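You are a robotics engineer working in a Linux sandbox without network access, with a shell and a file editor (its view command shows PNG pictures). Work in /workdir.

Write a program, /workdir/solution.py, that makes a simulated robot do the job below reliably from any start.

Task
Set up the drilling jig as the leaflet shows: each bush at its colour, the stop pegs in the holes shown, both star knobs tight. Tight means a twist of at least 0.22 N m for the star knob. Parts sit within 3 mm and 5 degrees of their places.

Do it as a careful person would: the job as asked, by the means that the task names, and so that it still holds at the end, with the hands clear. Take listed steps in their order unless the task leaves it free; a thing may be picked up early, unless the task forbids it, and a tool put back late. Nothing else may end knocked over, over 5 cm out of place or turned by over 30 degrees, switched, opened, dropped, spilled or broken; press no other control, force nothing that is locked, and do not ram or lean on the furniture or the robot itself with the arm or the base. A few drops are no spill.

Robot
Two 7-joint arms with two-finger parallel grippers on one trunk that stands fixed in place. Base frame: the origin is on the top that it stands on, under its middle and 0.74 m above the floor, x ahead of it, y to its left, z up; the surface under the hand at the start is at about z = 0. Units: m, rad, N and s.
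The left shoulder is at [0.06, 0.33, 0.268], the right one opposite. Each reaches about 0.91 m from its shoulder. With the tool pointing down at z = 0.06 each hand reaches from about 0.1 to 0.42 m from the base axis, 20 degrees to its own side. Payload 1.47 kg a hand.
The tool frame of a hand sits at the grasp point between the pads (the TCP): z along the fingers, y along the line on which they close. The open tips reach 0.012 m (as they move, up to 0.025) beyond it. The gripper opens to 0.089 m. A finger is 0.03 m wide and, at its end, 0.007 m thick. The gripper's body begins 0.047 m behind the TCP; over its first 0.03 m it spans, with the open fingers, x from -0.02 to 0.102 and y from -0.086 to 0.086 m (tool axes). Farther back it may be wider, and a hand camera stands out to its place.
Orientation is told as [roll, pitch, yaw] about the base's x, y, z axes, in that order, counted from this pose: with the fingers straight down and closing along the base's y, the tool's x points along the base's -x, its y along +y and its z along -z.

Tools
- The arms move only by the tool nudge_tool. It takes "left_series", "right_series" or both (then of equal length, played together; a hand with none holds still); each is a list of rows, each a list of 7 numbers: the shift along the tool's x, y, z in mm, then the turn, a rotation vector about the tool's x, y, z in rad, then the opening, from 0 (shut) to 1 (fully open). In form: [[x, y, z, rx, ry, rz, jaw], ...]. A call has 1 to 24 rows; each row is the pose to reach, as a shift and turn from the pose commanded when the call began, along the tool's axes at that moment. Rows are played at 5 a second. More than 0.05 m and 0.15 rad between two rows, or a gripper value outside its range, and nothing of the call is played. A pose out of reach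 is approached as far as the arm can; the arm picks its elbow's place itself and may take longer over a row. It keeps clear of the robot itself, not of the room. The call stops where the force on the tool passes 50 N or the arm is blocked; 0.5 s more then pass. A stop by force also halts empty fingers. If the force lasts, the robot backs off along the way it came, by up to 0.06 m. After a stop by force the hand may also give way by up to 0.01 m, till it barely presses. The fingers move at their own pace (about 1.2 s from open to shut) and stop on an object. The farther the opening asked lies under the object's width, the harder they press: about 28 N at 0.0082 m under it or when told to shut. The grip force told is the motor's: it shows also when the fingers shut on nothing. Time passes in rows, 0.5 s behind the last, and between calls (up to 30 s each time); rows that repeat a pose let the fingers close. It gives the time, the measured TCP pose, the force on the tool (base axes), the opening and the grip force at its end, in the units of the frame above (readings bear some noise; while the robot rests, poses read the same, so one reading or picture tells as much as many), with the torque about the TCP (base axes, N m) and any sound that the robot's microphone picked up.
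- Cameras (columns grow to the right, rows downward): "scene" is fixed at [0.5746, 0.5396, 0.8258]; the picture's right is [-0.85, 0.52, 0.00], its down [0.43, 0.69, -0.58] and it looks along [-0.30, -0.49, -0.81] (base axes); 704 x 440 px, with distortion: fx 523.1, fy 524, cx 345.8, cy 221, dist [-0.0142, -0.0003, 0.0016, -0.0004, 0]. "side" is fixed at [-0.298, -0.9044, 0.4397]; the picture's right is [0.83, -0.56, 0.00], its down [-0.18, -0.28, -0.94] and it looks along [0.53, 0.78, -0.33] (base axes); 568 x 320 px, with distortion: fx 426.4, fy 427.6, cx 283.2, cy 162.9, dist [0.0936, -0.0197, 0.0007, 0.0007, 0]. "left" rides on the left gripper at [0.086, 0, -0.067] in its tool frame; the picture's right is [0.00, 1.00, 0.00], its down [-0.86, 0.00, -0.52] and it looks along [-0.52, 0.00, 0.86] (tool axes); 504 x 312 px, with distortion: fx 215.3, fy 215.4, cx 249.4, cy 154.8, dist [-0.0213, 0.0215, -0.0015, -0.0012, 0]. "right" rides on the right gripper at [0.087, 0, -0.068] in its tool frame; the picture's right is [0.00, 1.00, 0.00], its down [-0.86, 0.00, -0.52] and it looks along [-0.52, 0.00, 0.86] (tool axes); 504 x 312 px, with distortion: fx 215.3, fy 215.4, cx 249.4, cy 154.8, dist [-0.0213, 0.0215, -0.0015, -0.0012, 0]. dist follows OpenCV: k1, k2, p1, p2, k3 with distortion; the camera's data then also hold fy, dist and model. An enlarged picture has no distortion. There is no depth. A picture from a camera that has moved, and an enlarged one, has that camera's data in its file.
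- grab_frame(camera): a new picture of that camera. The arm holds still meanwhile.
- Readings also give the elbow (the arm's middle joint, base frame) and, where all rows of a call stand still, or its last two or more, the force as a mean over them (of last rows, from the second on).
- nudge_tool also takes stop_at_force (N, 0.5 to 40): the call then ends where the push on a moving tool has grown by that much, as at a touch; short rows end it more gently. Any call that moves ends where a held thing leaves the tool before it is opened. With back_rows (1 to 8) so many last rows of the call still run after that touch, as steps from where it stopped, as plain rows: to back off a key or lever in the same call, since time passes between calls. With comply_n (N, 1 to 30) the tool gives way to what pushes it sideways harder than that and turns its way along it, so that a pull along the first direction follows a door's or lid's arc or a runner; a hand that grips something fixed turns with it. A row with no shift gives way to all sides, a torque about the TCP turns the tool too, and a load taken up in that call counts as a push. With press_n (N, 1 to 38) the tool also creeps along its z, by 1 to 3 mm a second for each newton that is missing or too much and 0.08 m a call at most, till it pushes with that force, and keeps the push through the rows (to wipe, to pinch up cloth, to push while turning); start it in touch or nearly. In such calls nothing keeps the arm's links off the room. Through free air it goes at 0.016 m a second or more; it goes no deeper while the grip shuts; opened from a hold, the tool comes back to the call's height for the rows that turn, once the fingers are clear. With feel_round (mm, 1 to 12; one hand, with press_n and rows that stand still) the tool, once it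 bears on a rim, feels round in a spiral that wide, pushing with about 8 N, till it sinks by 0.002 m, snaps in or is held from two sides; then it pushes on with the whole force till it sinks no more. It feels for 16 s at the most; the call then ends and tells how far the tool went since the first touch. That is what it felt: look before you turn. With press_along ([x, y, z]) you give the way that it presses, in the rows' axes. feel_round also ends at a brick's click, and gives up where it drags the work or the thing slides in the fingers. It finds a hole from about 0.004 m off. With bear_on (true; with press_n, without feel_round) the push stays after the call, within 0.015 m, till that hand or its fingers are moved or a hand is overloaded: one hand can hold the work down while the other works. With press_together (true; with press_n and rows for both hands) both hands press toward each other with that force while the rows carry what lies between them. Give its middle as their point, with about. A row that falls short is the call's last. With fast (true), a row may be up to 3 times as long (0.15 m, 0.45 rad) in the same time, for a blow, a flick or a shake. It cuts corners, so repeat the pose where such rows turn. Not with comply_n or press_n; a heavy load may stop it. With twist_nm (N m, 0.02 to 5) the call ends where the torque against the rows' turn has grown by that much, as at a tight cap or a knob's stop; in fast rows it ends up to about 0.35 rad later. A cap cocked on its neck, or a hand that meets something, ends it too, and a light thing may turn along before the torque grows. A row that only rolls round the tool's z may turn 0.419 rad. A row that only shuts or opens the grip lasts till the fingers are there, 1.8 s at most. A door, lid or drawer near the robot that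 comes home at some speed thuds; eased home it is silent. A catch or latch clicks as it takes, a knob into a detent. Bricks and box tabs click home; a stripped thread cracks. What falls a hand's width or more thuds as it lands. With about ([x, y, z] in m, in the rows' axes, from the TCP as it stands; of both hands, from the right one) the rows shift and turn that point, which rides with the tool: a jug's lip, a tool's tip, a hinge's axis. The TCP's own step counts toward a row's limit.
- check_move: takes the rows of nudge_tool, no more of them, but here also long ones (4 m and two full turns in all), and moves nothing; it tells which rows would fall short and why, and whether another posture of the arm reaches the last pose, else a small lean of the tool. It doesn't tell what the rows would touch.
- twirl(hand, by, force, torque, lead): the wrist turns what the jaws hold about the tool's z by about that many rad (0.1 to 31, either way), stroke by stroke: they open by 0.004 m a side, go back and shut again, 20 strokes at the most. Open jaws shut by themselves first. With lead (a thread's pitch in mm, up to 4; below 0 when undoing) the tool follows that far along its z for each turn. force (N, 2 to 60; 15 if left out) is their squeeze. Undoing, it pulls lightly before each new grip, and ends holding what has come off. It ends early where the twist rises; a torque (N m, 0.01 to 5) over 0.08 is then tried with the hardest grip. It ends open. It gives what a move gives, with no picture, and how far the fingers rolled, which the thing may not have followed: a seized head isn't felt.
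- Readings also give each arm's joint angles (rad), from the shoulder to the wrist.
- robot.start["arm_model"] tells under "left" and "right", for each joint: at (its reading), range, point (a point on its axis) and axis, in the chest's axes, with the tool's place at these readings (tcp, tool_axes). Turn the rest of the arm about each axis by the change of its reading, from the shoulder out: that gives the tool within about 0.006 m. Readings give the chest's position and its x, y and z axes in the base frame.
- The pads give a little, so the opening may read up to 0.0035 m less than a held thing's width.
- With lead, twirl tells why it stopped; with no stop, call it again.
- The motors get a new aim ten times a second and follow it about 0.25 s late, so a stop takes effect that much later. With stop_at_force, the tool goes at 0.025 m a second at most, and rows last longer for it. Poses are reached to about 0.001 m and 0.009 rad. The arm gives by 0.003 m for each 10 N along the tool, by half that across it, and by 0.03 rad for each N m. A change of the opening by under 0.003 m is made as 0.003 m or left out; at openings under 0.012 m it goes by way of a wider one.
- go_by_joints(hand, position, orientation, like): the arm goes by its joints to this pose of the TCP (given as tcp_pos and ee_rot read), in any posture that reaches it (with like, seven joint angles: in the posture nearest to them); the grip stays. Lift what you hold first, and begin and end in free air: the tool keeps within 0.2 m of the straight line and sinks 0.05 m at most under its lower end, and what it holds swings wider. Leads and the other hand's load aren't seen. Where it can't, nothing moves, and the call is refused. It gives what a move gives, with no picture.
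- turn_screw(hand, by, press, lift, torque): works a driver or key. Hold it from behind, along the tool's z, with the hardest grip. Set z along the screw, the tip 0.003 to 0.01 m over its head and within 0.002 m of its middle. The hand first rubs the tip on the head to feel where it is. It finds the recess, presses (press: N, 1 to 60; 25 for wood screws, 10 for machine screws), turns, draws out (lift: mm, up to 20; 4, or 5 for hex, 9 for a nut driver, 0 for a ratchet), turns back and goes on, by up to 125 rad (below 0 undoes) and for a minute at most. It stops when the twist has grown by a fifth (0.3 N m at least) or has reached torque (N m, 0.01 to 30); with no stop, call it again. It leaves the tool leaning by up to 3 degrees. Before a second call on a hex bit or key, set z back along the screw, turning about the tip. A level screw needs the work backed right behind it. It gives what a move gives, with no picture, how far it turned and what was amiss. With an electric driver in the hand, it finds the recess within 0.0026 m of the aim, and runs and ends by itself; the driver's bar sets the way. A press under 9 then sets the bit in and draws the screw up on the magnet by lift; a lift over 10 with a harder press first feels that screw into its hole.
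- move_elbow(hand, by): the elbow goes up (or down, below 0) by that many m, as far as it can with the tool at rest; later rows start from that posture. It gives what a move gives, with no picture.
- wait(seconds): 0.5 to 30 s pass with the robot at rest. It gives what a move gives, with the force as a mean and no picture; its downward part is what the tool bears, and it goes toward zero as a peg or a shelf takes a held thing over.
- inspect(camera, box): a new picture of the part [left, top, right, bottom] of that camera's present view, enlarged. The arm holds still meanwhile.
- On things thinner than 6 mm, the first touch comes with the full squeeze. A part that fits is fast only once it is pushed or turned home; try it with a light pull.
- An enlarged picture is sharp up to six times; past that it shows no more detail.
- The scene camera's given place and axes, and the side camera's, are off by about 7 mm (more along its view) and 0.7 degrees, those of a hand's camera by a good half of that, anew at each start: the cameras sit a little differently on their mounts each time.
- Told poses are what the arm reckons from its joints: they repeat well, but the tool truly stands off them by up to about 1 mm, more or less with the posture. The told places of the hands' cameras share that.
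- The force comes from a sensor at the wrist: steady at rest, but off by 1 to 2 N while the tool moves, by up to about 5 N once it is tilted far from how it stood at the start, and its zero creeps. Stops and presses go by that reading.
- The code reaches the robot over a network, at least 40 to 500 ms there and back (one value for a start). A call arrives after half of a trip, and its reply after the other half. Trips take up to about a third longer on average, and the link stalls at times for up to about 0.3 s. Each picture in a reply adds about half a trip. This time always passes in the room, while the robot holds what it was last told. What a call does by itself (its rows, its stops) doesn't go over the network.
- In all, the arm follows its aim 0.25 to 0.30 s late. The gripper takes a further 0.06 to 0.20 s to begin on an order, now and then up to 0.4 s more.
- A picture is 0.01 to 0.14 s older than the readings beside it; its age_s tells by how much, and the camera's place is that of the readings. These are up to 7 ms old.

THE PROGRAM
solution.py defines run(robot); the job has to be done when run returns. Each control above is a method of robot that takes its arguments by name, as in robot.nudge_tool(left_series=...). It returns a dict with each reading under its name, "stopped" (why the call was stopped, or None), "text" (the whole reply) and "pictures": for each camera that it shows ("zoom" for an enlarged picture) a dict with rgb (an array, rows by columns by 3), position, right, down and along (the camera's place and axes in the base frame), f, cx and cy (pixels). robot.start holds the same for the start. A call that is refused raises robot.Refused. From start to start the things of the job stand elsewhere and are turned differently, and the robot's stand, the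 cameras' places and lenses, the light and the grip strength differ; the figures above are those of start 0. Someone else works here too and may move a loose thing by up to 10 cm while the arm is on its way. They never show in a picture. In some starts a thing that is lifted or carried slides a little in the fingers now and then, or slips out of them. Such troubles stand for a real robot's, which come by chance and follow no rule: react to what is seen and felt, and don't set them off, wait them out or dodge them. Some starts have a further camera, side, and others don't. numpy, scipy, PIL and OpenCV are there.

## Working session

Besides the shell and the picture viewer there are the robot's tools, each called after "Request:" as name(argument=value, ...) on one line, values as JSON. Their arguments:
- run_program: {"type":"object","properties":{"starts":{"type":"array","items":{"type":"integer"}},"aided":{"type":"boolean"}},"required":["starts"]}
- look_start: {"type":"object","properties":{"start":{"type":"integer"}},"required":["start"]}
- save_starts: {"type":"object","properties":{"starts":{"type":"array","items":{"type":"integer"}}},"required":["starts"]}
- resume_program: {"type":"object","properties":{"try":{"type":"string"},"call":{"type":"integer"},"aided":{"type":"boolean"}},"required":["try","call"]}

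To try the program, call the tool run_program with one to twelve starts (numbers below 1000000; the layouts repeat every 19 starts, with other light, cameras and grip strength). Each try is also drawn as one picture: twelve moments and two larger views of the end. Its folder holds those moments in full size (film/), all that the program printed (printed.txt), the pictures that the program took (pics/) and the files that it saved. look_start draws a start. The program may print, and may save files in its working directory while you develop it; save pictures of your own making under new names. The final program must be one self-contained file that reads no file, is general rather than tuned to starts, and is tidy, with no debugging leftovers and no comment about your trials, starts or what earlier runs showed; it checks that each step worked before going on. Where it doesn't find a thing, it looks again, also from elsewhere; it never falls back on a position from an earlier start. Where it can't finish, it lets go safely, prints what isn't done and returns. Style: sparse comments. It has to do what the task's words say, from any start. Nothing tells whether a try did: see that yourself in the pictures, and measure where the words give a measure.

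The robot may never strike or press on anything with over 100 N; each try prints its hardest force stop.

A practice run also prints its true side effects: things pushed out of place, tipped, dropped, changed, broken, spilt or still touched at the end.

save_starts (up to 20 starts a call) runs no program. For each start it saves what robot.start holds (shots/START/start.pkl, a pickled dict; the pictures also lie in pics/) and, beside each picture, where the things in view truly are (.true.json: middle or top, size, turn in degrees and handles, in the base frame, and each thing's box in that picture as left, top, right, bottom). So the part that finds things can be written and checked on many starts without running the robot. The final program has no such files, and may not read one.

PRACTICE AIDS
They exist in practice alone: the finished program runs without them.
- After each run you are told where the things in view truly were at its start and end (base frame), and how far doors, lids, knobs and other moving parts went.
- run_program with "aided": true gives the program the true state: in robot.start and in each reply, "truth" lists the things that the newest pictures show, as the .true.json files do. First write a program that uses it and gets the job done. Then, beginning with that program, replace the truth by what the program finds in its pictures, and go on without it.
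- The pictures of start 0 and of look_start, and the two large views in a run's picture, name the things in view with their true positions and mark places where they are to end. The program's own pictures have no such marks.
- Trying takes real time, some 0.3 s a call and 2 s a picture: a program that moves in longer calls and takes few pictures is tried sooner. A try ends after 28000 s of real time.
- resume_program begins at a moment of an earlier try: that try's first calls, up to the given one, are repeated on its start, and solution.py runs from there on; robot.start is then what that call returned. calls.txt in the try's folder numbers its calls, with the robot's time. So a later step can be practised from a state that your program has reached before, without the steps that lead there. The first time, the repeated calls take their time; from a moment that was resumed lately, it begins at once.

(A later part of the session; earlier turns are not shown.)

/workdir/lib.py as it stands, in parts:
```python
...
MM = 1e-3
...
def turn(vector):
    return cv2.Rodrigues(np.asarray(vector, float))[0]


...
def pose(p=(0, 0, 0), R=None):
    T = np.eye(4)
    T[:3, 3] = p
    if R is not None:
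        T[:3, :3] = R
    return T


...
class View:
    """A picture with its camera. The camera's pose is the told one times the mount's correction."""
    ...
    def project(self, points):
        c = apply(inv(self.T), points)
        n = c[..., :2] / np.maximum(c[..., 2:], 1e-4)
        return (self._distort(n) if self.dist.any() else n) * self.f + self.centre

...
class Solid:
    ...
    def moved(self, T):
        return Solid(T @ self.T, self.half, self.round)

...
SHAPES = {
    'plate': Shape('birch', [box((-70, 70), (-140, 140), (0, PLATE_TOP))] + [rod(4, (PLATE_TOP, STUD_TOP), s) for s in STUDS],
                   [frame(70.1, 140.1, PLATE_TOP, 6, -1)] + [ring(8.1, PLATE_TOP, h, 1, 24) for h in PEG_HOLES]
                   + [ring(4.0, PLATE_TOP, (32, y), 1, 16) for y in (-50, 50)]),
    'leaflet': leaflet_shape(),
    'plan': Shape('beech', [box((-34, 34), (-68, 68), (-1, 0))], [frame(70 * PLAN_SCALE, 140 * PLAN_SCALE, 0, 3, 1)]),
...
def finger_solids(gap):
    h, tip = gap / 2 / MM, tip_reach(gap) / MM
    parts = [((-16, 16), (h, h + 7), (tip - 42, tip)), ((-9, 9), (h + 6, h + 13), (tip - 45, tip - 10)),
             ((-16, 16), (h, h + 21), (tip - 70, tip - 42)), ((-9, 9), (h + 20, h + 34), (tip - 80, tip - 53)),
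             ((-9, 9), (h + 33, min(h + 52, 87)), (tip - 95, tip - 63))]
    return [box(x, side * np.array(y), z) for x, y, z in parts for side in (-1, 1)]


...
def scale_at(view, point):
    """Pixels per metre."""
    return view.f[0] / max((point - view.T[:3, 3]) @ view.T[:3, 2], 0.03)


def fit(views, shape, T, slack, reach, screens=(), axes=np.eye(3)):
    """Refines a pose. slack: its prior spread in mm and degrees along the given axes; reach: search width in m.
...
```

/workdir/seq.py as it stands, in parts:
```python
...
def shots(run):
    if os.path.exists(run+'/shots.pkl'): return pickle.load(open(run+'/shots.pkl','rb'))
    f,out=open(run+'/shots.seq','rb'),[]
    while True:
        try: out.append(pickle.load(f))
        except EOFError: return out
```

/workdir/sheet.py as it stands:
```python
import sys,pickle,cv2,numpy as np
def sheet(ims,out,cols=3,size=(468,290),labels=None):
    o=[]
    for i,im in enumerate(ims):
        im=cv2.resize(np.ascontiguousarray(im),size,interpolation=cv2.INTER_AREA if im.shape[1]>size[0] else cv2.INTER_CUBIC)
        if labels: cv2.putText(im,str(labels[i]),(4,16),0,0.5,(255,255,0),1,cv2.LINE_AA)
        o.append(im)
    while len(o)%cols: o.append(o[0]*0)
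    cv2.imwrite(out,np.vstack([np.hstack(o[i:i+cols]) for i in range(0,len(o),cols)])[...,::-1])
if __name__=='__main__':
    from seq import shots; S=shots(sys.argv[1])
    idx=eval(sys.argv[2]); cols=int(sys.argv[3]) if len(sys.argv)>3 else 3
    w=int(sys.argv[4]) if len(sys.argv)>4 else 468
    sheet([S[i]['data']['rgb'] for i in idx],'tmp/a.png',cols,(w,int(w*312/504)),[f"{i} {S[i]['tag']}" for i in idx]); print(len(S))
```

```bash
cd /workdir && cat src/20_chain.py src/22_arm.py src/24_room.py; cat exp/trace.py; cat dv.py; cat ev.sh
```

```text
# ---------------------------------------------------------------- kinematics

class Chain:
    """One arm's joints, from the robot's own description."""

    def __init__(self, model, chest):
        self.at, self.limits = np.array(model['at']), np.array(model['range'])
        self.points, self.axes = apply(chest, model['point']), unit(model['axis']) @ chest[:3, :3].T
        u, _, vt = np.linalg.svd(np.array(model['tool_axes']).T)
        self.tool = chest @ pose(model['tcp'], u @ vt)
        self.base = self.points[0] * [1, 1, 0]
        self.spin = np.sign(self.axes[6] @ self.tool[:3, 2])

    def forward(self, q):
        R, t = np.eye(3), np.zeros(3)
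        points, axes = np.empty((7, 3)), np.empty((7, 3))
        for i in range(7):
            points[i], axes[i] = R @ self.points[i] + t, R @ self.axes[i]
            R = R @ turn(self.axes[i] * (q[i] - self.at[i]))
            t = points[i] - R @ self.points[i]
        return pose(t, R) @ self.tool, points, axes

    def solve(self, T, q, wish=None, steps=40):
        """Joint angles for a pose, reached from q, or None. wish: a joint and the angle that it should have."""
        q = np.array(q, float)
        for i in range(steps):
            now, points, axes = self.forward(q)
            miss = np.r_[T[:3, 3] - now[:3, 3], 0.25 * cv2.Rodrigues(T[:3, :3] @ now[:3, :3].T)[0].ravel()]
            J = np.vstack([np.cross(axes, now[:3, 3] - points).T, 0.25 * axes.T])
            back = J.T @ np.linalg.inv(J @ J.T + 2e-5 * np.eye(6))
            step = back @ miss
            if wish is not None and i < steps - 8:
                j, angle = wish
                free = (np.eye(7) - back @ J)[j]
                step += free * (angle - q[j] - step[j]) / (free[j] + 0.02)
            if np.linalg.norm(miss) < 3e-4 and np.abs(step).max() < 0.01:
                return q
            q += step * min(1, 0.4 / np.abs(step).max())
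        return None

    def margin(self, q):
        return np.minimum(q - self.limits[:, 0], self.limits[:, 1] - q)

    def posture(self, T):
        """An elbow-up posture for a pose, or None."""
        wrist = T[:3, 3] - 0.247 * T[:3, 2] - self.base
        heading = np.arctan2(wrist[1], wrist[0]) * self.axes[0, 2]
        far = np.clip(np.hypot(*wrist[:2]) / 0.7, 0, 1)
        q = np.array([heading, 1.8 * far - 0.7, 0, 3.3 - 2.3 * far, 0, 0.6, 0])
        q[6] = self.spin * np.arctan2(*(self.forward(q)[0][:3, :3].T @ T[:3, 0])[1::-1])
        q = self.solve(T, q, (2, 0.0))
        if q is None:
            return None
        q[[0, 2, 4, 6]] = wrap(q[[0, 2, 4, 6]])
        return q if self.margin(q).min() > 0.0 else None
# ---------------------------------------------------------------- moving and looking

class Trouble(Exception):
    """A step that did not work."""


class Refusal(Trouble):
    """A call that the robot would not make; nothing has moved."""


class Cornered(Trouble):
    """A part that the fingers cannot get hold of where it lies."""


class Missing(Trouble):
    """A part that is nowhere to be seen."""


def subdivide(start, poses, step=0.045, swing=0.135):
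    out = []
    for end in poses:
        distance, angle = between(start, end)
        n = max(1, int(np.ceil(max(distance / step, angle / swing))))
        out += [blend(start, end, (i + 1) / n) for i in range(n)]
        start = end
    return out


class Arm:
    def __init__(self, robot, state, side):
        self.robot, self.state, self.side = robot, state, side
        chest = pose(state['chest position'], np.array(state['chest axes']).T)
        self.chain = Chain(state['arm_model'][side], chest)
        self.base = self.chain.base
        self.lens = state['pictures'][side]
        self.camera = inv(self.T) @ View(self.lens).told
        self.mount, self.offset, self.hue = np.eye(4), np.zeros(3), None
        self.opening, self.shallow = FULL_GAP, False
        self.held = self.grip = self.grasp = self.width = self.bias = self.origin = self.plate = None
        self.aim = self.T

    @property
    def T(self):
        angles = self.state[self.side + '_ee_rot']
        return pose(self.state[self.side + '_tcp_pos'], Rotation.from_euler('xyz', angles).as_matrix() @ DOWN)

    @property
    def q(self):
        return np.array(self.state[self.side + '_joint angles'])

    @property
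    def gap(self):
        return self.state[self.side + '_finger_gap']

    @property
    def force(self):
        return np.array(self.state[self.side + '_contact_force'])

    @property
    def torque(self):
        return np.array(self.state[self.side + '_ft_torque'])

    @property
    def is_empty(self):
        return self.gap < self.width - (3 if self.shallow else 5) * MM

    def call(self, name, **arguments):
        try:
            reply = getattr(self.robot, name)(**arguments)
        except self.robot.Refused as refusal:
            raise Refusal(f'{name} was refused: {refusal}')
        self.state.update({k: v for k, v in reply.items() if k != 'pictures'})
        return reply

    def rows(self, poses):
        back, jaw = inv(self.aim), float(np.clip(self.opening / FULL_GAP, 0, 1))
        steps = [back @ T for T in poses]
        return {self.side + '_series': [[*map(float, D[:3, 3] / MM), *map(float, turn_of(D[:3, :3])), jaw] for D in steps]}

    def aimed_at(self, T, reply):
        """Keeps track of the commanded pose, which rows start from."""
        distance, angle = between(T, self.T)
        loaded = np.linalg.norm(self.force) > 3
        if "row's line" in reply['text'] and between(self.aim, T)[0] > 1e-5:
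            way = T[:3, 3] - self.aim[:3, 3]
            T = blend(self.aim, T, (self.T - self.aim)[:3, 3] @ way / (way @ way))
            distance, angle = between(T, self.T)
        lost = not loaded and (distance > 2.5 * MM or angle > 0.02)
        self.aim = self.T if lost or 'now the measured one' in reply['text'] else T

    def nudge(self, poses, **options):
        reply = self.call('nudge_tool', **self.rows(poses), **options)
        self.aimed_at(poses[-1], reply)
        return reply

    def follow(self, poses, step=0.045, swing=0.135, **options):
        """Goes through the poses on straight lines. Returns why it was stopped, or None."""
        rest = subdivide(self.aim, poses, step, swing)
        while rest:
            n = max(1, min(next((i for i, T in enumerate(rest) if between(self.aim, T)[1] > 2.9), 24), 24))
            stopped = self.nudge(rest[:n], **options)['stopped']
            rest = rest[n:]
            if stopped or (rest and between(self.aim, rest[0])[0] > step + 0.02):
                return stopped or 'fell short'
            rest = subdivide(self.aim, rest[:1], step + 0.004, swing + 0.01) + rest[1:]
        return None

    def set_gap(self, gap):
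        self.opening = min(gap, FULL_GAP)
        self.nudge([self.aim] * 2)

    def reaches(self, poses):
        """Asks the robot whether it can follow these poses from where it stands."""
        try:
            return 'fall short' not in self.call('check_move', **self.rows(poses))['text']
        except Refusal:
            return False

    def go_by_joints(self, T, q):
        angles = Rotation.from_matrix(T[:3, :3] @ DOWN).as_euler('xyz')
        reply = self.call('go_by_joints', hand=self.side, position=T[:3, 3].tolist(), orientation=angles.tolist(),
                          like=[float(a) for a in q])
        self.aimed_at(T, reply)
        return reply['stopped']

    def polar(self, T):
        """A pose as seen from the arm's base: heading, radius, height, lean (2) and twist (0: camera outward)."""
        x, y, z = T[:3, 3] - self.base
        heading = np.arctan2(y, x)
        R = turn(-Z * heading) @ T[:3, :3]
        lean = unit(np.cross(-Z, R[:, 2])) * np.arccos(np.clip(-R[2, 2], -1, 1))
        return np.array([heading, np.hypot(x, y), z, *lean[:2], yaw_of(turn(-lean) @ R)])

    def from_polar(self, heading, radius, height, lean_x=0.0, lean_y=0.0, twist=0.0):
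        R = turn(Z * heading)
        return pose(self.base + R @ [radius, 0, height], R @ turn([lean_x, lean_y, 0]) @ tool_down(np.pi + twist))

    def view_from(self, T):
        """The view that the camera would have at this tool pose."""
        view = View(self.lens, self.mount)
        view.told = T @ self.camera
        return view

    def look(self, points=None, most=6.0):
        """A picture, enlarged round the given points."""
        whole = self.view_from(self.T)
        size = np.array([whole.width, whole.height])
        if points is not None:
            pixels = np.clip(whole.project(points), 0, size)
            half = size / 2 * np.clip((np.ptp(pixels, axis=0) / size).max(), 1 / most, 1)
            middle = np.clip((pixels.min(0) + pixels.max(0)) / 2, half, size - half)
        if points is None or half[0] > 0.47 * size[0]:
            data = self.call('grab_frame', camera=self.side)['pictures'][self.side]
        else:
            corners = [int(round(v)) for v in (*(middle - half), *(middle + half))]
            data = self.call('inspect', camera=self.side, box=corners)['pictures']['zoom']
        view = View(data, self.mount, self.hue)
        view.told = shifted(view.told, -self.offset)
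        view.tool, view.reading = view.told @ inv(self.camera), self.T[:3, 3]
        view.screens = [s.moved(view.tool) for s in finger_solids(self.gap)]
        return view

    def align(self, views):
        """Takes out the fixed step between the told places of camera and tool, found from views at several headings."""
        A = np.vstack([np.hstack([np.eye(3), view.tool[:3, :3]]) for view in views] + [0.1 * np.eye(6)])
        steps = np.concatenate([view.tool[:3, 3] - view.reading for view in views] + [np.zeros(6)])
        fixed, riding = np.linalg.lstsq(A, steps, rcond=None)[0].reshape(2, 3)
        self.offset, self.camera = self.offset + fixed, shifted(self.camera, riding)
        log('aligned', self.side, fixed * 1e3, riding * 1e3)
        for view in views:
            view.told = shifted(view.told, -fixed)
            view.tool = view.told @ inv(self.camera)

    def links(self, q):
        """Points that lie within 0.05 of the skin of the upper arm, elbow, forearm and wrist."""
        T, p, axes = self.chain.forward(q)
        over = p[6] - 0.11 * T[:3, 2]
        along = unit(axes[4] * np.sign(axes[4] @ (p[4] - p[3])))
        line = [p[1], p[2], p[3], p[4] - 0.28 * along, p[4], over, p[6]]
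        wide = [(p[3], axes[3] * 0.065), (p[4] - 0.28 * along, axes[3] * 0.055), (p[4], axes[5] * 0.04)]
        pairs = list(zip(line, line[1:])) + [(c - d, c + d) for c, d in wide]
        return np.vstack([np.linspace(a, b, 5) for a, b in pairs])
# ---------------------------------------------------------------- the room, and ways through it

POLE = [rod(45, (0, 60)), box((-110, 60), (-32, 32), (45, 115)),
        Solid(pose((-0.105, 0, 0.45), turn(Y * -0.27)), (0.024, 0.024, 0.37), True)]
TABLE = box((-2000, 2000), (-2000, 2000), (-500, 0))
# The plate is screwed to the bench, so these are told in its frame: the walls, the corner with the tin, the top.
WALLS = [box((385, 2000), (-2000, 2000), (0, 2000)), box((-2000, 2000), (675, 2000), (0, 2000)), rod(48, (0, 65), (300, 540))]
BENCH = (-0.38, 0.35), (-0.625, 0.625)


class Room:
    """What is known to stand on the bench, and the two arms."""

    def __init__(self, robot):
        state = dict(robot.start)
        self.arms = [Arm(robot, state, side) for side in ('left', 'right')]
        self.things, self.plate, self.leaflet, self.stands = [], None, None, {}
        self.bases = [s.moved(pose(arm.base)) for arm in self.arms for s in (rod(66, (0, 30)), rod(56, (0, 330)))]

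    def other(self, arm):
        return self.arms[arm is self.arms[0]]

    def tall(self):
        """The leaflet and the walls; until they are found, wherever they may be."""
        if self.plate is None:
            return POLE + [box((620, 2000), (-2000, 2000), (0, 2000)), box((-2000, 2000), (500, 2000), (0, 2000)),
                           box((380, 800), (-700, 700), (0, 270))]
        return POLE + self.card() + [s.moved(self.plate.T) for s in WALLS]

    def card(self):
        if self.leaflet is None:
            return [box((110, 400), (-330, 330), (0, 270)).moved(self.plate.T)]
        return [s.moved(self.leaflet) for s in LEAFLET_SOLIDS]

    def fixtures(self):
        return [s for solids in self.stands.values() for s in solids]

    def solids(self, without=()):
        return [TABLE] + self.tall() + self.fixtures() + self.low(without) + self.bases

    def low(self, without=()):
        held = [arm.held for arm in self.arms]
        return [s for t in self.things if t not in without and t not in held for s in t.solids()]

    def all_of(self, kind):
        return [t for t in self.things if t.kind == kind]

    def hand_points(self, arm, gap=None, load=True):
        points = [HAND_POINTS, finger_points(round((arm.gap if gap is None else gap) / MM))]
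        if load and arm.held:
            points += [s.surface(0.008) for s in arm.held.solids(arm.grasp)]
        return np.vstack(points)

    def hand_solids(self, arm):
        own = HAND_BODY + finger_solids(arm.gap) + (arm.held.solids(arm.grasp) if arm.held else [])
        return [s.moved(arm.T) for s in own]

    def bars(self, arm):
        """What the arm's links have to keep away from."""
        return [TABLE] + self.tall() + [s for s in self.bases if s.distance(arm.base) > 0.1]

    def line_is_clear(self, start, end, points, solids):
        least = min(0.01, *(clearance(apply(T, points), solids) - 0.001 for T in (start, end)))
        return all(clearance(apply(T, points), solids) >= least for T in subdivide(start, [end], 0.015, 0.08))

    def swing_is_clear(self, arm, q0, q1, points, solids):
        """Whether the hand and arm stay in free air, and near the straight line, while the joints go from q0 to q1."""
        steps = np.linspace(q0, q1, int(np.abs(q1 - q0).max() / 0.08) + 3)
        poses = [arm.chain.forward(q)[0] for q in steps]
        path = np.array([T[:3, 3] for T in poses])
        off_line = np.linalg.norm(np.cross(path - path[0], unit(path[-1] - path[0])), axis=1).max()
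        if off_line > 0.16 or path[:, 2].min() < min(path[0, 2], path[-1, 2]) - 0.035:
            return False
        tall = self.bars(arm)
        room = min(0.06, *(clearance(arm.links(q)[5:], tall, 0.07) - 0.003 for q in (q0, q1)))
        least = min(0.03, *(clearance(apply(T, points), solids) - 0.004 for T in (poses[0], poses[-1])))
        return least > 0.006 and all(clearance(apply(T, points), solids) >= least for T in poses) \
            and all(clearance(arm.links(q)[5:], tall, 0.07) >= room for q in steps)

    def route(self, arm, goal):
        """Legs (pose, joint angles or None for a straight line) that lead to the goal; None if there is no way."""
        solids = self.solids() + self.hand_solids(self.other(arm))
        points = self.hand_points(arm, max(arm.gap, arm.opening) if arm.held is None else arm.gap)[::2]
        here, there = arm.polar(arm.T), arm.polar(goal)
        distance, angle = between(arm.T, goal)
        if distance < 0.13 and angle < 0.5 and abs(here[5] - there[5]) < 1 \
                and self.line_is_clear(arm.T, goal, points, solids) and arm.reaches([goal]):
            return [(goal, None)]
        for radius, height in itertools.product((None, 0.3), (0.0, 0.15, 0.22, 0.34, 0.42)):
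            up, over = (shifted(T, Z * max(0.0, height - T[2, 3])) for T in (arm.T, goal))
            stops = [over]
            if radius:
                middle = (here + there) / 2
                stops.insert(0, arm.from_polar(middle[0], radius, max(height, middle[2]), twist=middle[5]))
            angles = [arm.chain.solve(up, arm.q)] + [self.posture(arm, T) for T in stops]
            if any(q is None for q in angles) or (not height and min(here[2], there[2]) < 0.11):
                continue
            if (self.line_is_clear(arm.T, up, points, solids) and self.line_is_clear(over, goal, points, solids)
                    and all(self.swing_is_clear(arm, a, b, points, solids) for a, b in zip(angles, angles[1:]))
                    and (height <= here[2] or arm.reaches([up]))):
                return [(up, None)] * bool(height > here[2]) + list(zip(stops, angles[1:])) \
                    + [(goal, None)] * bool(height > there[2])
        return None

    def travel(self, arm, goal, alone=True):
        """Takes the hand to the goal through free air. False if there is no way."""
        if alone:
            self.park(self.other(arm))
        legs = self.route(arm, goal)
        for T, q in legs or []:
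            try:
                stopped = arm.follow([T]) if q is None else arm.go_by_joints(T, q)
            except Refusal:
                return False
            if stopped:
                raise Trouble(f'the {arm.side} arm was stopped on its way: {stopped}')
        return bool(legs) and between(arm.T, goal)[0] < 0.01

    def by_nearness(self, point):
        return sorted(self.arms, key=lambda arm: np.linalg.norm(point - arm.base))

    def park(self, arm):
        rest = arm.from_polar(0.0, 0.14, 0.56)
        if between(arm.T, rest)[0] < 0.01 or self.travel(arm, rest, alone=False):
            return
        arm.follow([shifted(arm.aim, Z * max(0.0, 0.38 - arm.T[2, 3]))], step=0.02, stop_at_force=8)
        if arm.T[2, 3] < 0.3 or arm.go_by_joints(rest, arm.chain.posture(rest)):
            raise Trouble(f'the {arm.side} arm cannot get out of the way')

    def keeps_off_bases(self, arm, T):
        """Whether the robot lets the hand come so near to its two bases."""
        tips = apply(T, OPEN_TIPS)
        own, other = (np.linalg.norm((tips - a.base)[:, :2], axis=1).min() for a in (arm, self.other(arm)))
        wrist = np.linalg.norm((T[:3, 3] - 0.3 * T[:3, 2] - arm.base)[:2])
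        return other > 0.15 and (T[2, 3] > 0.4 or (own > 0.083 and wrist > 0.184 - 0.4 * max(T[2, 3] - 0.04, 0)))

    def posture(self, arm, T):
        """A posture for the pose with room to spare at its joints and round its links, or None."""
        q = arm.chain.posture(T) if self.keeps_off_bases(arm, T) else None
        if q is None or (arm.chain.margin(q) < [0.1, 0.03, 0.1, 0.01, 0.1, 0.1, 0.25]).any():
            return None
        return q if clearance(arm.links(q)[5:], self.bars(arm), 0.07) > 0.06 else None

    def in_sight(self, eye, point, solids):
        return not any(s.hides(eye, np.array([point]))[0] for s in solids)

    def vantages(self, arm, point, distance, cost, pitches=(0.0, 0.2, 0.4, 0.54), screened=True):
        """Tool poses from which the camera sees the point, cheapest first; cost takes the way from point to camera."""
        heading = arm.polar(pose(point))[0]
        solids, points = self.solids(), self.hand_points(arm)[::3]
        screens = (self.tall() if screened else POLE) + self.bases
        options = []
        for twist, pitch in itertools.product(np.linspace(-2.4, 2.4, 13), pitches):
            R = tool_down(heading + np.pi + twist, pitch)
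            back = -R @ arm.camera[:3, :3] @ unit([0, -0.12, 1])
            T = pose(point + distance * back - R @ arm.camera[:3, 3], R)
            options.append((cost(back, R) + 0.03 * abs(arm.polar(T)[5] - arm.polar(arm.T)[5]), len(options), T, back))
        for _, _, T, back in sorted(options):
            if (self.in_sight(point + distance * back, point + 0.01 * back, screens)
                    and clearance(apply(T, points), solids) > 0.025 and self.posture(arm, T) is not None):
                yield T

    def go_to_see(self, arm, point, distance, cost=lambda back, R: 1 - back[2], **options):
        return any(self.travel(arm, T) for T in itertools.islice(self.vantages(arm, point, distance, cost, **options), 5))
import pickle, time, re
np.set_printoptions(precision=3, suppress=True, linewidth=220)
LOG = open('log.txt', 'a'); SHOTS = []; T0 = time.time(); NCALL = [0]
def log(*a):
    print(re.sub(r'np.float64\(([^)]*)\)', r'\1', ' '.join(map(str, a))), file=LOG, flush=True)
_call = Arm.call
def call(self, name, **kw):
    t = time.time()
    try:
        r = _call(self, name, **kw)
    except Trouble as e:
        log('   !! refused', name, e); raise
    NCALL[0] += 1
    opts = {k: v for k, v in kw.items() if not k.endswith('series') and k not in ('position', 'orientation', 'like', 'hand', 'camera', 'press_along')}
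    head = f'   #{NCALL[0]} {self.side[0]} {name} {time.time() - t:.1f}s'
    if name == 'check_move':
        if 'fall short' in r['text']: log(head, r['text'][17:200])
    elif name not in ('inspect', 'grab_frame'):
        known = ('time_s', 'left_', 'right_', 'chest', 'left joints', 'right joints')
        extra = ' | '.join(l for l in r['text'].split('\n') if not l.startswith(known + ('head pan', 'stops so far'))).replace('; the commanded pose is now the measured one', ' [=meas]').replace("; the commanded pose now lies on the row's line, as far along as the tool got", ' [line]').replace('the force on the tool changed by as much as was asked', 'touch').replace('it sank and bears again, or is held from two sides', 'sank')
        log(head, f"t={r.get('time_s')}", len(kw.get(self.side + '_series', [])), opts or '', 'p', self.T[:3, 3] * 1e3, 'F', self.force, 'gap %.1f' % (self.gap * 1e3), *(('q', self.q.round(2)) if name == 'go_by_joints' or 'twist_nm' in kw or 'reach' in extra else ()), extra)
    return r
Arm.call = call
_look = Arm.look
def look(self, *a, **k):
    v = _look(self, *a, **k)
    import sys
    f = sys._getframe(1)
    SHOTS.append(dict(tag=f'{f.f_back.f_code.co_name}.{f.f_code.co_name}', call=NCALL[0], hand=self.side, data=dict(rgb=v.rgb, position=v.told[:3, 3], right=v.told[:3, 0], down=v.told[:3, 1], along=v.told[:3, 2], f=v.f[0], fy=v.f[1], cx=v.centre[0], cy=v.centre[1], dist=v.dist),
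                      T={self.side: v.tool}, gap={self.side: self.gap}, mount=self.mount.copy(), truth=self.state.get('truth'), hue=self.hue))
    pickle.dump(SHOTS[-1], open('shots.seq', 'ab')); del SHOTS[-1]['data']
    log(f'   #{NCALL[0]} {self.side[0]} picture {len(SHOTS) - 1} {SHOTS[-1]["tag"]} zoom {v.f[0] / 215.3:.1f}')
    return v
Arm.look = look
def save_shots():
    pickle.dump(ERR, open('err.pkl', 'wb')); log('real time', time.time() - T0, 'cpu', time.process_time())

_aimed = Arm.aimed_at
def aimed_at(self, T, reply):
    if not reply['stopped']: ERR.append((NCALL[0], self.side, (T[:3, 3] - self.aim[:3, 3]) * 1e3, (self.T[:3, 3] - T[:3, 3]) * 1e3, np.degrees(turn_of(self.T[:3, :3] @ T[:3, :3].T))))
    _aimed(self, T, reply)
ERR = []; Arm.aimed_at = aimed_at
def importable():
    import sys, types
    M = types.ModuleType(Arm.__module__); M.__dict__.update(globals()); sys.modules[Arm.__module__] = M
def checkpoint(obj, arms):
    importable()
    keep = [a.robot for a in arms]
    for a in arms: a.robot = None
    pickle.dump(obj, open(f'check_{NCALL[0]}.pkl', 'wb'))
    for a, r in zip(arms, keep): a.robot = r
    log('CHECKPOINT', NCALL[0])

TNAMES = {'pinned fence': ('fence', 18.5), 'riser block': ('riser', 15), 'guide bar': ('bar', 7), 'wide washer': ('washer', 1.25), 'star knob': ('knob', 12.5), 'brass stop peg': ('peg', 16), 'bush holder': ('holder', 11), **{c + ' drill bush': (c, 13.25) for c in BORES}}
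def compare(room, start):
    seen = {(t['name'], tuple(t['centre'])): t for tr in [start.get('truth')] + [s['truth'] for s in SHOTS] for t in tr or []}
    for th in room.things:
        c = [(np.linalg.norm(d), d * 1e3, t['tilt']) for t in seen.values() if TNAMES.get(t['name'], (0,))[0] == th.kind for d in [apply(th.T, [0, 0, TNAMES[t['name']][1] * MM]) - t['centre']]]
        if c:
            b = min(c, key=lambda x: x[0]); log('CMP', 'BAD' if b[0] > 0.003 or abs(b[2] - np.degrees(tilt_of(th.T))) > 5 else 'ok ', th.kind, round(th.score, 2), b[1], b[2], round(np.degrees(tilt_of(th.T))))
    log('CMP leaflet', [(t['centre'], t['yaw']) for t in seen.values() if t['name'] == 'leaflet'])

_run = run
def run(robot):
    try:
        _run(robot)
    finally:
        save_shots()
from lib import *
import lib,sys
from seq import shots
from sheet import sheet
np.set_printoptions(precision=2,suppress=True,legacy='1.25',linewidth=200)
lib.log=lambda *a:None
_C={}
def view_of(run,i):
    if run not in _C: _C.clear(); _C[run]=shots('runs/'+run)
    s=_C[run][i]; v=View(s['data'],s['mount'],s['hue']); v.tool=s['T'][s['hand']]; v.screens=[x.moved(v.tool) for x in finger_solids(s['gap'][s['hand']])]; v.truth=s['truth']; v.hand=s['hand']; v.tag=s['tag']; return v
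def overlay(v,shape,T,k=3,screens=(),pad=25):
    p,px,n,d=visible_edges(v,shape,T,screens)
    c=v.project(apply(T,shape.hull)); lo=np.maximum(c.min(0)-pad,0).astype(int); hi=np.minimum(c.max(0)+pad,[v.width,v.height]).astype(int)
    im=cv2.resize(np.ascontiguousarray(v.rgb[lo[1]:hi[1],lo[0]:hi[0]]),None,fx=k,fy=k,interpolation=cv2.INTER_CUBIC)
    im=np.clip(255*(im/255.)**0.6,0,255).astype(np.uint8)
    for q in px: cv2.circle(im,tuple(((q-lo+0.5)*k).astype(int).tolist()),1,(0,255,255),-1)
    return im
import re,types,pickle
TNAMES = {'pinned fence': ('fence', 18.5), 'riser block': ('riser', 15), 'guide bar': ('bar', 7), 'wide washer': ('washer', 1.25), 'star knob': ('knob', 12.5), 'brass stop peg': ('peg', 16), 'bush holder': ('holder', 11), **{c + ' drill bush': (c, 13.25) for c in BORES}}
def nums(s): return [float(x) for x in re.findall(r'-?\d+\.?\d*(?:e-?\d+)?',s)]
def room_of(run,kinds=('holder','bar')):
    L=open(f'runs/{run}/log.txt').read().split('\n')
    room=Room(types.SimpleNamespace(start=pickle.load(open('shots/8/start.pkl','rb')))); E=Eyes(room)
    n=nums([l for l in L if l.startswith('calibrated')][-1]); room.plate=Thing('plate',flat_pose(n[7]*MM,n[8]*MM,0,np.radians(n[10]))); room.things.append(room.plate)
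    for a in room.arms: a.plate=room.plate.T
    n=nums([l for l in L if l.startswith('leaflet')][-1]); room.leaflet=flat_pose(*n[:3],np.radians(n[3]+90))@pose((-.0965,0,0))
    for l in L:
        if l.startswith('STOCK'): break
        if l.startswith('FOUND') and (kinds is None or l.split()[1] in kinds):
            k=l.split()[1]; n=nums(l)
            if n[4]<5: E.note(Thing(k,flat_pose(n[1]*MM,n[2]*MM,n[3]*MM-SHAPES[k].middle[2],np.radians(n[5])),n[0]))
    return room,E
#!/bin/bash
# ev.sh run : compact story of a run
awk '/^STOCK/{on=1} on' runs/$1/log.txt | grep -v '^   #\|tried\|^base\|^CMP\|^candidates\|^again\|^hold\|^held\|^marks' | sed 's/ x err.*//; s/ tool x.*//; s/ | .*//' | cut -c1-${2:-150}
```

```bash
cd /workdir && python3 sheet.py runs/024_start172 "[34,35,36,64,65,66,67,68,69,70,71,72]" 3 1500 && grep -n "fence" runs/024_start172/log.txt | cut -c1-200 | head -70
```

```text
150
133:candidates fence [(0.62, [366.0, -117.0, 12.0]), (0.41, [-109.0, -90.0, 25.0]), (0.38, [356.0, -254.0, 27.0]), (0.36, [361.0, -357.0, 40.0]), (0.36, [-109.0, -352.0, 25.0])]
137:      tried fence 0.59 0.79 [ 367.254 -114.627    9.836] 90
138:      tried fence 0.57 0.44 [ 366.959 -114.738   12.717] 175
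139:      tried fence 0.52 0.74 [ 367.125 -114.605    9.54 ] 90
140:      tried fence 0.47 0.42 [ 376.183 -115.913   26.508] 2
143:      tried fence 0.59 0.47 [ 365.032 -111.846   15.565] 90
144:      tried fence 0.54 0.35 [ 363.658 -110.47    18.537] 174
145:      tried fence 0.53 0.45 [ 364.836 -111.035   15.401] 90
146:      tried fence 0.45 0.5 [ 362.633 -113.852   38.045] 5
149:      tried fence 0.65 0.49 [ 369.14  -118.922   15.401] 90
150:      tried fence 0.55 0.45 [ 369.276 -119.54    15.353] 90
151:      tried fence 0.54 0.46 [ 369.769 -117.368   14.069] 176
152:      tried fence 0.52 0.5 [ 370.638 -115.387   30.291] 6
155:      tried fence 0.31 0.2 [-134.849 -100.921   12.067] 180
156:      tried fence 0.28 0.2 [-128.652 -102.837   25.045] 0
159:      tried fence 0.25 0.18 [ 367.224 -263.961   35.13 ] 178
160:      tried fence 0.25 0.15 [ 363.388 -267.484   36.743] 0
161:      tried fence 0.25 0.24 [ 362.03  -261.86    31.847] 90
162:      tried fence 0.24 0.22 [ 361.929 -262.008   31.977] 90
163:      tried fence 0.24 0.24 [ 361.589 -262.003   20.626] 180
164:      tried fence 0.23 0.14 [ 360.04  -267.085   35.149] 1
167:      tried fence 0.3 0.3 [ 365.709 -350.415   34.157] 3
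168:      tried fence 0.29 0.23 [ 362.058 -351.088   35.978] 3
169:      tried fence 0.27 0.15 [ 360.196 -354.81    35.876] 178
170:      tried fence 0.27 0.29 [ 361.756 -351.62    22.603] 180
171:      tried fence 0.26 0.33 [ 360.785 -351.341   31.055] 90
172:      tried fence 0.24 0.25 [ 360.89  -353.163   31.382] 90
176:      tried fence 0.2 0.14 [-133.395 -339.099   12.634] 179
177:      tried fence 0.16 0.14 [-135.181 -360.787   26.181] 2
178:      tried fence 0.15 0.1 [-129.646 -333.99    10.049] 90
179:      tried fence 0.15 0.1 [-129.579 -335.891    9.446] 90
180:      tried fence 0.15 0.14 [-133.518 -356.298   13.508] 179
181:      tried fence 0.14 0.15 [-135.123 -344.329   25.659] 1
185:      tried fence 0.24 0.26 [ 362.287 -334.651   22.599] 180
186:      tried fence 0.23 0.17 [ 363.286 -334.066   40.2  ] 1
187:      tried fence 0.23 0.25 [ 362.272 -279.176   24.137] 179
188:      tried fence 0.22 0.19 [ 362.199 -335.654   34.241] 2
189:      tried fence 0.22 0.26 [ 361.418 -279.762   31.518] 90
190:      tried fence 0.21 0.16 [ 364.35  -332.781   31.924] 90
307:candidates fence [(0.65, [366.0, -112.0, 9.0]), (0.36, [356.0, -352.0, 40.0]), (0.33, [-114.0, -538.0, 25.0]), (0.33, [-125.0, 74.0, 12.0]), (0.32, [345.0, -254.0, 40.0])]
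310:      tried fence 0.58 0.48 [ 364.671 -111.077   16.39 ] 90
311:      tried fence 0.56 0.32 [ 363.653 -110.725   19.434] 175
312:      tried fence 0.5 0.61 [ 366.932 -115.664   10.558] 90
313:      tried fence 0.46 0.5 [ 362.664 -114.065   37.689] 6
316:      tried fence 0.57 0.72 [ 366.848 -114.631    9.013] 90
317:      tried fence 0.48 0.36 [ 366.676 -114.489   12.97 ] 178
318:      tried fence 0.48 0.74 [ 366.815 -114.655    9.117] 90
319:FOUND fence 0.65 [ 366.815 -114.655    9.117] tilt 90 yaw -76
335:CMP BAD fence 0.65 [12.116  2.939  0.117] 90 90
337:STEP fence (32, 0, 5) 0
338:plans fence 18 3.94 r g0.42 lean1.57 gap38 r0.367 tw1.3 | 4.00 r g0.42 lean1.57 gap38 r0.367 tw-1.9 | 4.15 l g0.42 lean1.57 gap38 r0.564 tw-0.3
342:again fence 0.75 [0.075 0.058 0.   ] 0.3
346:hold fence 0.8 0.82 [-0.815 -0.055 -0.014] [0.235 0.291 0.148]
354:held fence 0.86 [ 0.061 -0.165  0.439] [-0.196 -0.284 -0.048] across 0.34 along 0.32
363:hold fence 0.87 0.86 [ 0.172  0.123 -0.002] [-0.234  0.38  -0.144]
368:held fence 0.87 [-0.524 -0.279  0.571] [ 0.252 -0.539 -0.015] across 0.31 along 0.76
377:>> probe fence [ 0.764 -0.484  0.543] depth 12.5 tool x [-0.002 -1.   ]
379:>> in fence [ 0.764 -0.184  0.743] 0.5 x err 0.18 y err -0.76
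386:>> seen fence 0.9 0.56 [-0.067  0.129 -1.752] 1.3 -0.1
```

View /workdir/tmp/a.png

```text
read_image /workdir/tmp/a.png failed: ret.returncode=1, ret.stderr=b'convert: the picture is 4500x3712 pixels; each side may be at most 4096\n'
```

```bash
cd /workdir && cat sheet.py | head -30; python3 sheet.py runs/024_start172 "[34,35,36,64,65,66,67,68,69,70,71,72]" 3 504
```

```text
import sys,pickle,cv2,numpy as np
def sheet(ims,out,cols=3,size=(468,290),labels=None):
    o=[]
    for i,im in enumerate(ims):
        im=cv2.resize(np.ascontiguousarray(im),size,interpolation=cv2.INTER_AREA if im.shape[1]>size[0] else cv2.INTER_CUBIC)
        if labels: cv2.putText(im,str(labels[i]),(4,16),0,0.5,(255,255,0),1,cv2.LINE_AA)
        o.append(im)
    while len(o)%cols: o.append(o[0]*0)
    cv2.imwrite(out,np.vstack([np.hstack(o[i:i+cols]) for i in range(0,len(o),cols)])[...,::-1])
if __name__=='__main__':
    from seq import shots; S=shots(sys.argv[1])
    idx=eval(sys.argv[2]); cols=int(sys.argv[3]) if len(sys.argv)>3 else 3
    w=int(sys.argv[4]) if len(sys.argv)>4 else 468
    sheet([S[i]['data']['rgb'] for i in idx],'tmp/a.png',cols,(w,int(w*312/504)),[f"{i} {S[i]['tag']}" for i in idx]); print(len(S))
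150
```

View /workdir/tmp/a.png

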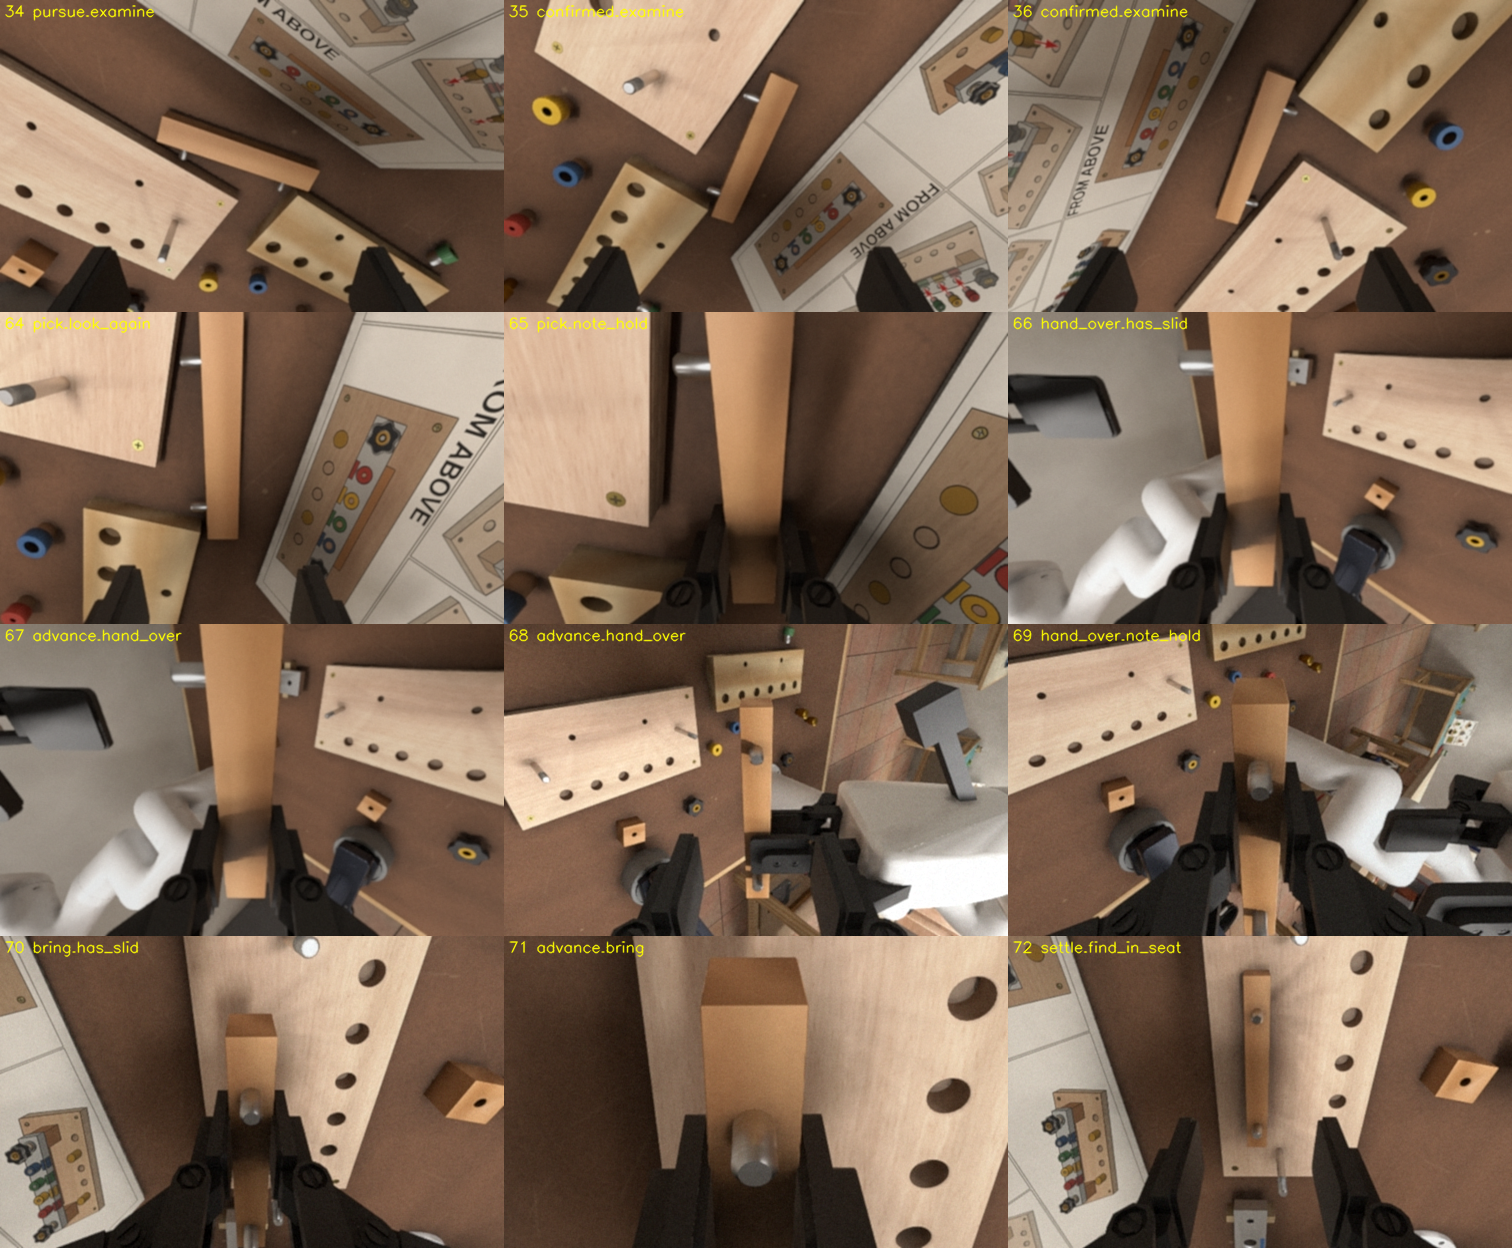

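```bash
cd /workdir && ls runs | tr '\n' ' ' && cat seq.py && python3 - <<'E'
from dv import *
S=shots('runs/024_start172')
for t in S[64]['truth']:
    if 'fence' in t['name']: print(t)
E
```

```text
002_start9 003_start9 004_start17 005_start1 006_start2 007_start2 008_start21 008_start27 008_start33 008_start37 009_start4 010_start23 010_start42 010_start61 010_start80 011_start23 011_start42 011_start61 013_start23 014_start23 015_start100 015_start112 015_start113 015_start96 016_start97 016_start99 017_start99 018_start97 018_start99 019_start99 020_start115 020_start119 020_start123 020_start132 021_start133 021_start136 021_start139 021_start140 021_start141 021_start142 021_start143 021_start145 021_start147 021_start150 022_start152 022_start155 022_start158 022_start163 022_start165 022_start167 022_start168 022_start169 023_start22 023_start3 023_start41 023_start60 024_start171 024_start172 024_start176 024_start179 024_start180 024_start184 024_start188 024_start189 import pickle,os
def shots(run):
    if os.path.exists(run+'/shots.pkl'): return pickle.load(open(run+'/shots.pkl','rb'))
    f,out=open(run+'/shots.seq','rb'),[]
    while True:
        try: out.append(pickle.load(f))
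        except EOFError: return out
{'name': 'pinned fence', 'centre': [0.361, -0.116, 0.009], 'size': [0.15, 0.018, 0.037], 'yaw': 104.0, 'tilt': 90, 'foot_top_z': [0.0, 0.018]}
```

```bash
cd /workdir && cat > t40.py <<'E'
from dv import *
import glob,os
F=SHAPES['fence']; out=[]
for d in sorted(glob.glob('runs/02[0-4]_*')):
    run=os.path.basename(d)
    if run.startswith('023'): continue
    S=shots(d); n=0; first=None
    for i,s in enumerate(S):
        tr=[t for t in s['truth'] or [] if 'fence' in t['name']]
        if not tr or not s['tag'].endswith(('examine','look_again','find_in_seat')): continue
        t=tr[0]; v=View(s['data'],s['mount'],s['hue']); v.tool=s['T'][s['hand']]; v.screens=[x.moved(v.tool) for x in finger_solids(s['gap'][s['hand']])]
        c=np.array(t['centre']); px=v.project(c)
        if np.linalg.norm((px-[252,156])/[252,156])>0.5 or scale_at(v,c)*0.15>620: continue
        yaw=np.radians(t['yaw']); tilt=np.radians(t['tilt']); opts=[]
        for k in (0,1):
            R=turn(Z*(yaw+np.pi/2+k*np.pi))@(turn(Y*tilt) if t['tilt']>45 else turn(X*tilt))
            T=pose(c-R@[0,0,.0185],R)
            opts.append(fit([v],F,T,(1.5,1.5,1.5,2,2,2),2.5*MM))
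        T,sc=max(opts,key=lambda o:o[1])
        if sc<0.45: continue
        n+=1
        out.append(dict(run=run,i=i,s={k:s[k] for k in ('data','mount','hue','T','hand','gap','tag')},T=T,tilt=t['tilt'],score=sc))
        if n>=8: break
    print(run,[(o['i'],o['tilt'],round(o['score'],2)) for o in out if o['run']==run],flush=True)
pickle.dump(out,open('tmp/fences.pkl','wb'))
E
python3 t40.py
```

```text
020_start115 [(34, 90, 0.82), (45, 90, 0.8), (53, 0, 0.91), (63, 0, 0.73), (68, 0, 0.51), (102, 0, 0.57), (103, 0, 0.55)]
020_start119 [(39, 6, 0.87), (58, 6, 0.79), (59, 6, 0.73), (63, 0, 0.82), (78, 0, 0.57), (103, 0, 0.56), (104, 0, 0.56), (109, 0, 0.55)]
020_start123 [(31, 0, 0.9), (38, 0, 0.92), (47, 0, 0.84), (51, 0, 0.82), (66, 0, 0.52)]
020_start132 [(37, 0, 0.88), (51, 0, 0.96), (55, 0, 0.81), (68, 0, 0.65), (73, 0, 0.54), (101, 0, 0.49), (102, 0, 0.55), (111, 0, 0.48)]
021_start133 [(30, 0, 0.86), (35, 0, 0.84), (46, 0, 0.91), (47, 0, 0.94), (48, 0, 0.88), (49, 0, 0.95), (50, 0, 0.89), (54, 0, 0.78)]
021_start136 [(34, 0, 0.95), (45, 0, 0.92), (50, 0, 0.82), (69, 0, 0.54), (98, 0, 0.55), (99, 0, 0.51), (104, 0, 0.57), (105, 0, 0.57)]
021_start139 [(34, 0, 0.89), (46, 0, 0.88), (50, 0, 0.89), (65, 0, 0.52), (116, 0, 0.56), (117, 0, 0.54), (123, 0, 0.55), (124, 0, 0.56)]
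021_start140 [(36, 0, 0.95), (48, 0, 0.93), (54, 0, 0.94), (69, 0, 0.53), (107, 0, 0.54), (108, 0, 0.52), (113, 0, 0.56), (114, 0, 0.56)]
021_start141 [(36, 0, 0.84), (48, 0, 0.87), (52, 0, 0.8), (62, 0, 0.64), (67, 0, 0.52), (114, 0, 0.67)]
021_start142 [(30, 0, 0.94), (35, 0, 0.93), (45, 0, 0.82), (49, 0, 0.83), (64, 0, 0.5), (92, 0, 0.58), (93, 0, 0.52)]
021_start143 [(37, 0, 0.9), (48, 0, 0.99), (52, 0, 0.95), (62, 0, 0.73), (67, 0, 0.47)]
021_start145 [(30, 0, 0.85), (35, 0, 0.89), (60, 0, 0.89), (64, 0, 0.8), (69, 0, 0.79), (79, 0, 0.56)]
021_start147 [(34, 5, 0.76), (35, 5, 0.94), (47, 5, 0.86), (51, 0, 0.87)]
021_start150 [(34, 90, 0.86), (46, 90, 0.88), (48, 90, 0.86), (50, 90, 0.86), (52, 90, 0.87), (54, 90, 0.87), (56, 90, 0.88), (58, 90, 0.86)]
022_start152 [(30, 0, 0.83), (34, 0, 0.7), (48, 0, 0.88), (49, 0, 0.89), (53, 0, 0.84)]
022_start155 [(34, 0, 0.98), (45, 0, 0.9), (48, 90, 0.78), (49, 90, 0.79), (53, 90, 0.79), (54, 90, 0.76), (55, 90, 0.83), (63, 0, 0.9)]
022_start158 [(35, 0, 0.94), (46, 0, 0.87), (51, 90, 0.78), (52, 90, 0.87), (53, 90, 0.87), (61, 0, 0.9), (104, 0, 0.56), (173, 0, 0.5)]
022_start163 [(34, 0, 0.96), (48, 0, 0.95), (52, 0, 0.94), (88, 0, 0.53), (139, 0, 0.88), (140, 0, 0.86), (166, 0, 0.58), (167, 0, 0.53)]
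022_start165 [(36, 0, 0.93), (50, 0, 0.96), (54, 0, 0.92)]
022_start167 [(36, 0, 0.95), (47, 0, 0.99), (50, 90, 0.84), (51, 90, 0.7), (52, 90, 0.74), (53, 90, 0.88), (66, 0, 0.86), (71, 0, 0.87)]
022_start168 [(34, 0, 0.86), (46, 0, 0.91), (50, 0, 0.89), (66, 0, 0.78), (85, 0, 0.5), (181, 0, 0.46), (187, 0, 0.62), (188, 0, 0.64)]
022_start169 [(34, 90, 0.85), (35, 90, 0.6), (36, 90, 0.65), (38, 90, 0.82), (39, 90, 0.6), (40, 90, 0.67), (62, 90, 0.62), (63, 90, 0.79)]
024_start171 [(30, 0, 0.83), (35, 0, 0.83), (46, 0, 0.89), (50, 0, 0.8), (63, 0, 0.75), (68, 0, 0.51), (96, 0, 0.53), (97, 0, 0.49)]
024_start172 [(34, 90, 0.81), (35, 90, 0.71), (36, 90, 0.73), (62, 90, 0.67), (63, 90, 0.74), (64, 90, 0.76), (72, 180, 0.91), (87, 180, 0.51)]
024_start176 [(36, 6, 0.91), (47, 6, 0.85), (51, 0, 0.84), (66, 0, 0.52), (91, 0, 0.62), (97, 0, 0.58)]
024_start179 [(39, 0, 0.88), (59, 0, 0.92), (63, 0, 0.85), (77, 0, 0.64), (82, 0, 0.47)]
024_start180 [(31, 0, 0.91), (39, 0, 0.92), (48, 0, 0.82), (52, 0, 0.81), (73, 0, 0.49), (101, 0, 0.51), (102, 0, 0.5), (127, 0, 0.55)]
024_start184 [(42, 0, 0.95), (54, 0, 0.98), (58, 0, 0.82), (76, 0, 0.53), (125, 0, 0.62), (126, 0, 0.6)]
024_start188 [(34, 90, 0.88), (35, 90, 0.64), (54, 0, 0.85), (70, 0, 0.51), (114, 0, 0.52), (115, 0, 0.54)]
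024_start189 [(40, 0, 0.98), (61, 0, 0.92), (65, 0, 0.86), (77, 0, 0.78), (127, 0, 0.56), (128, 0, 0.61), (133, 0, 0.6), (134, 0, 0.61)]
```

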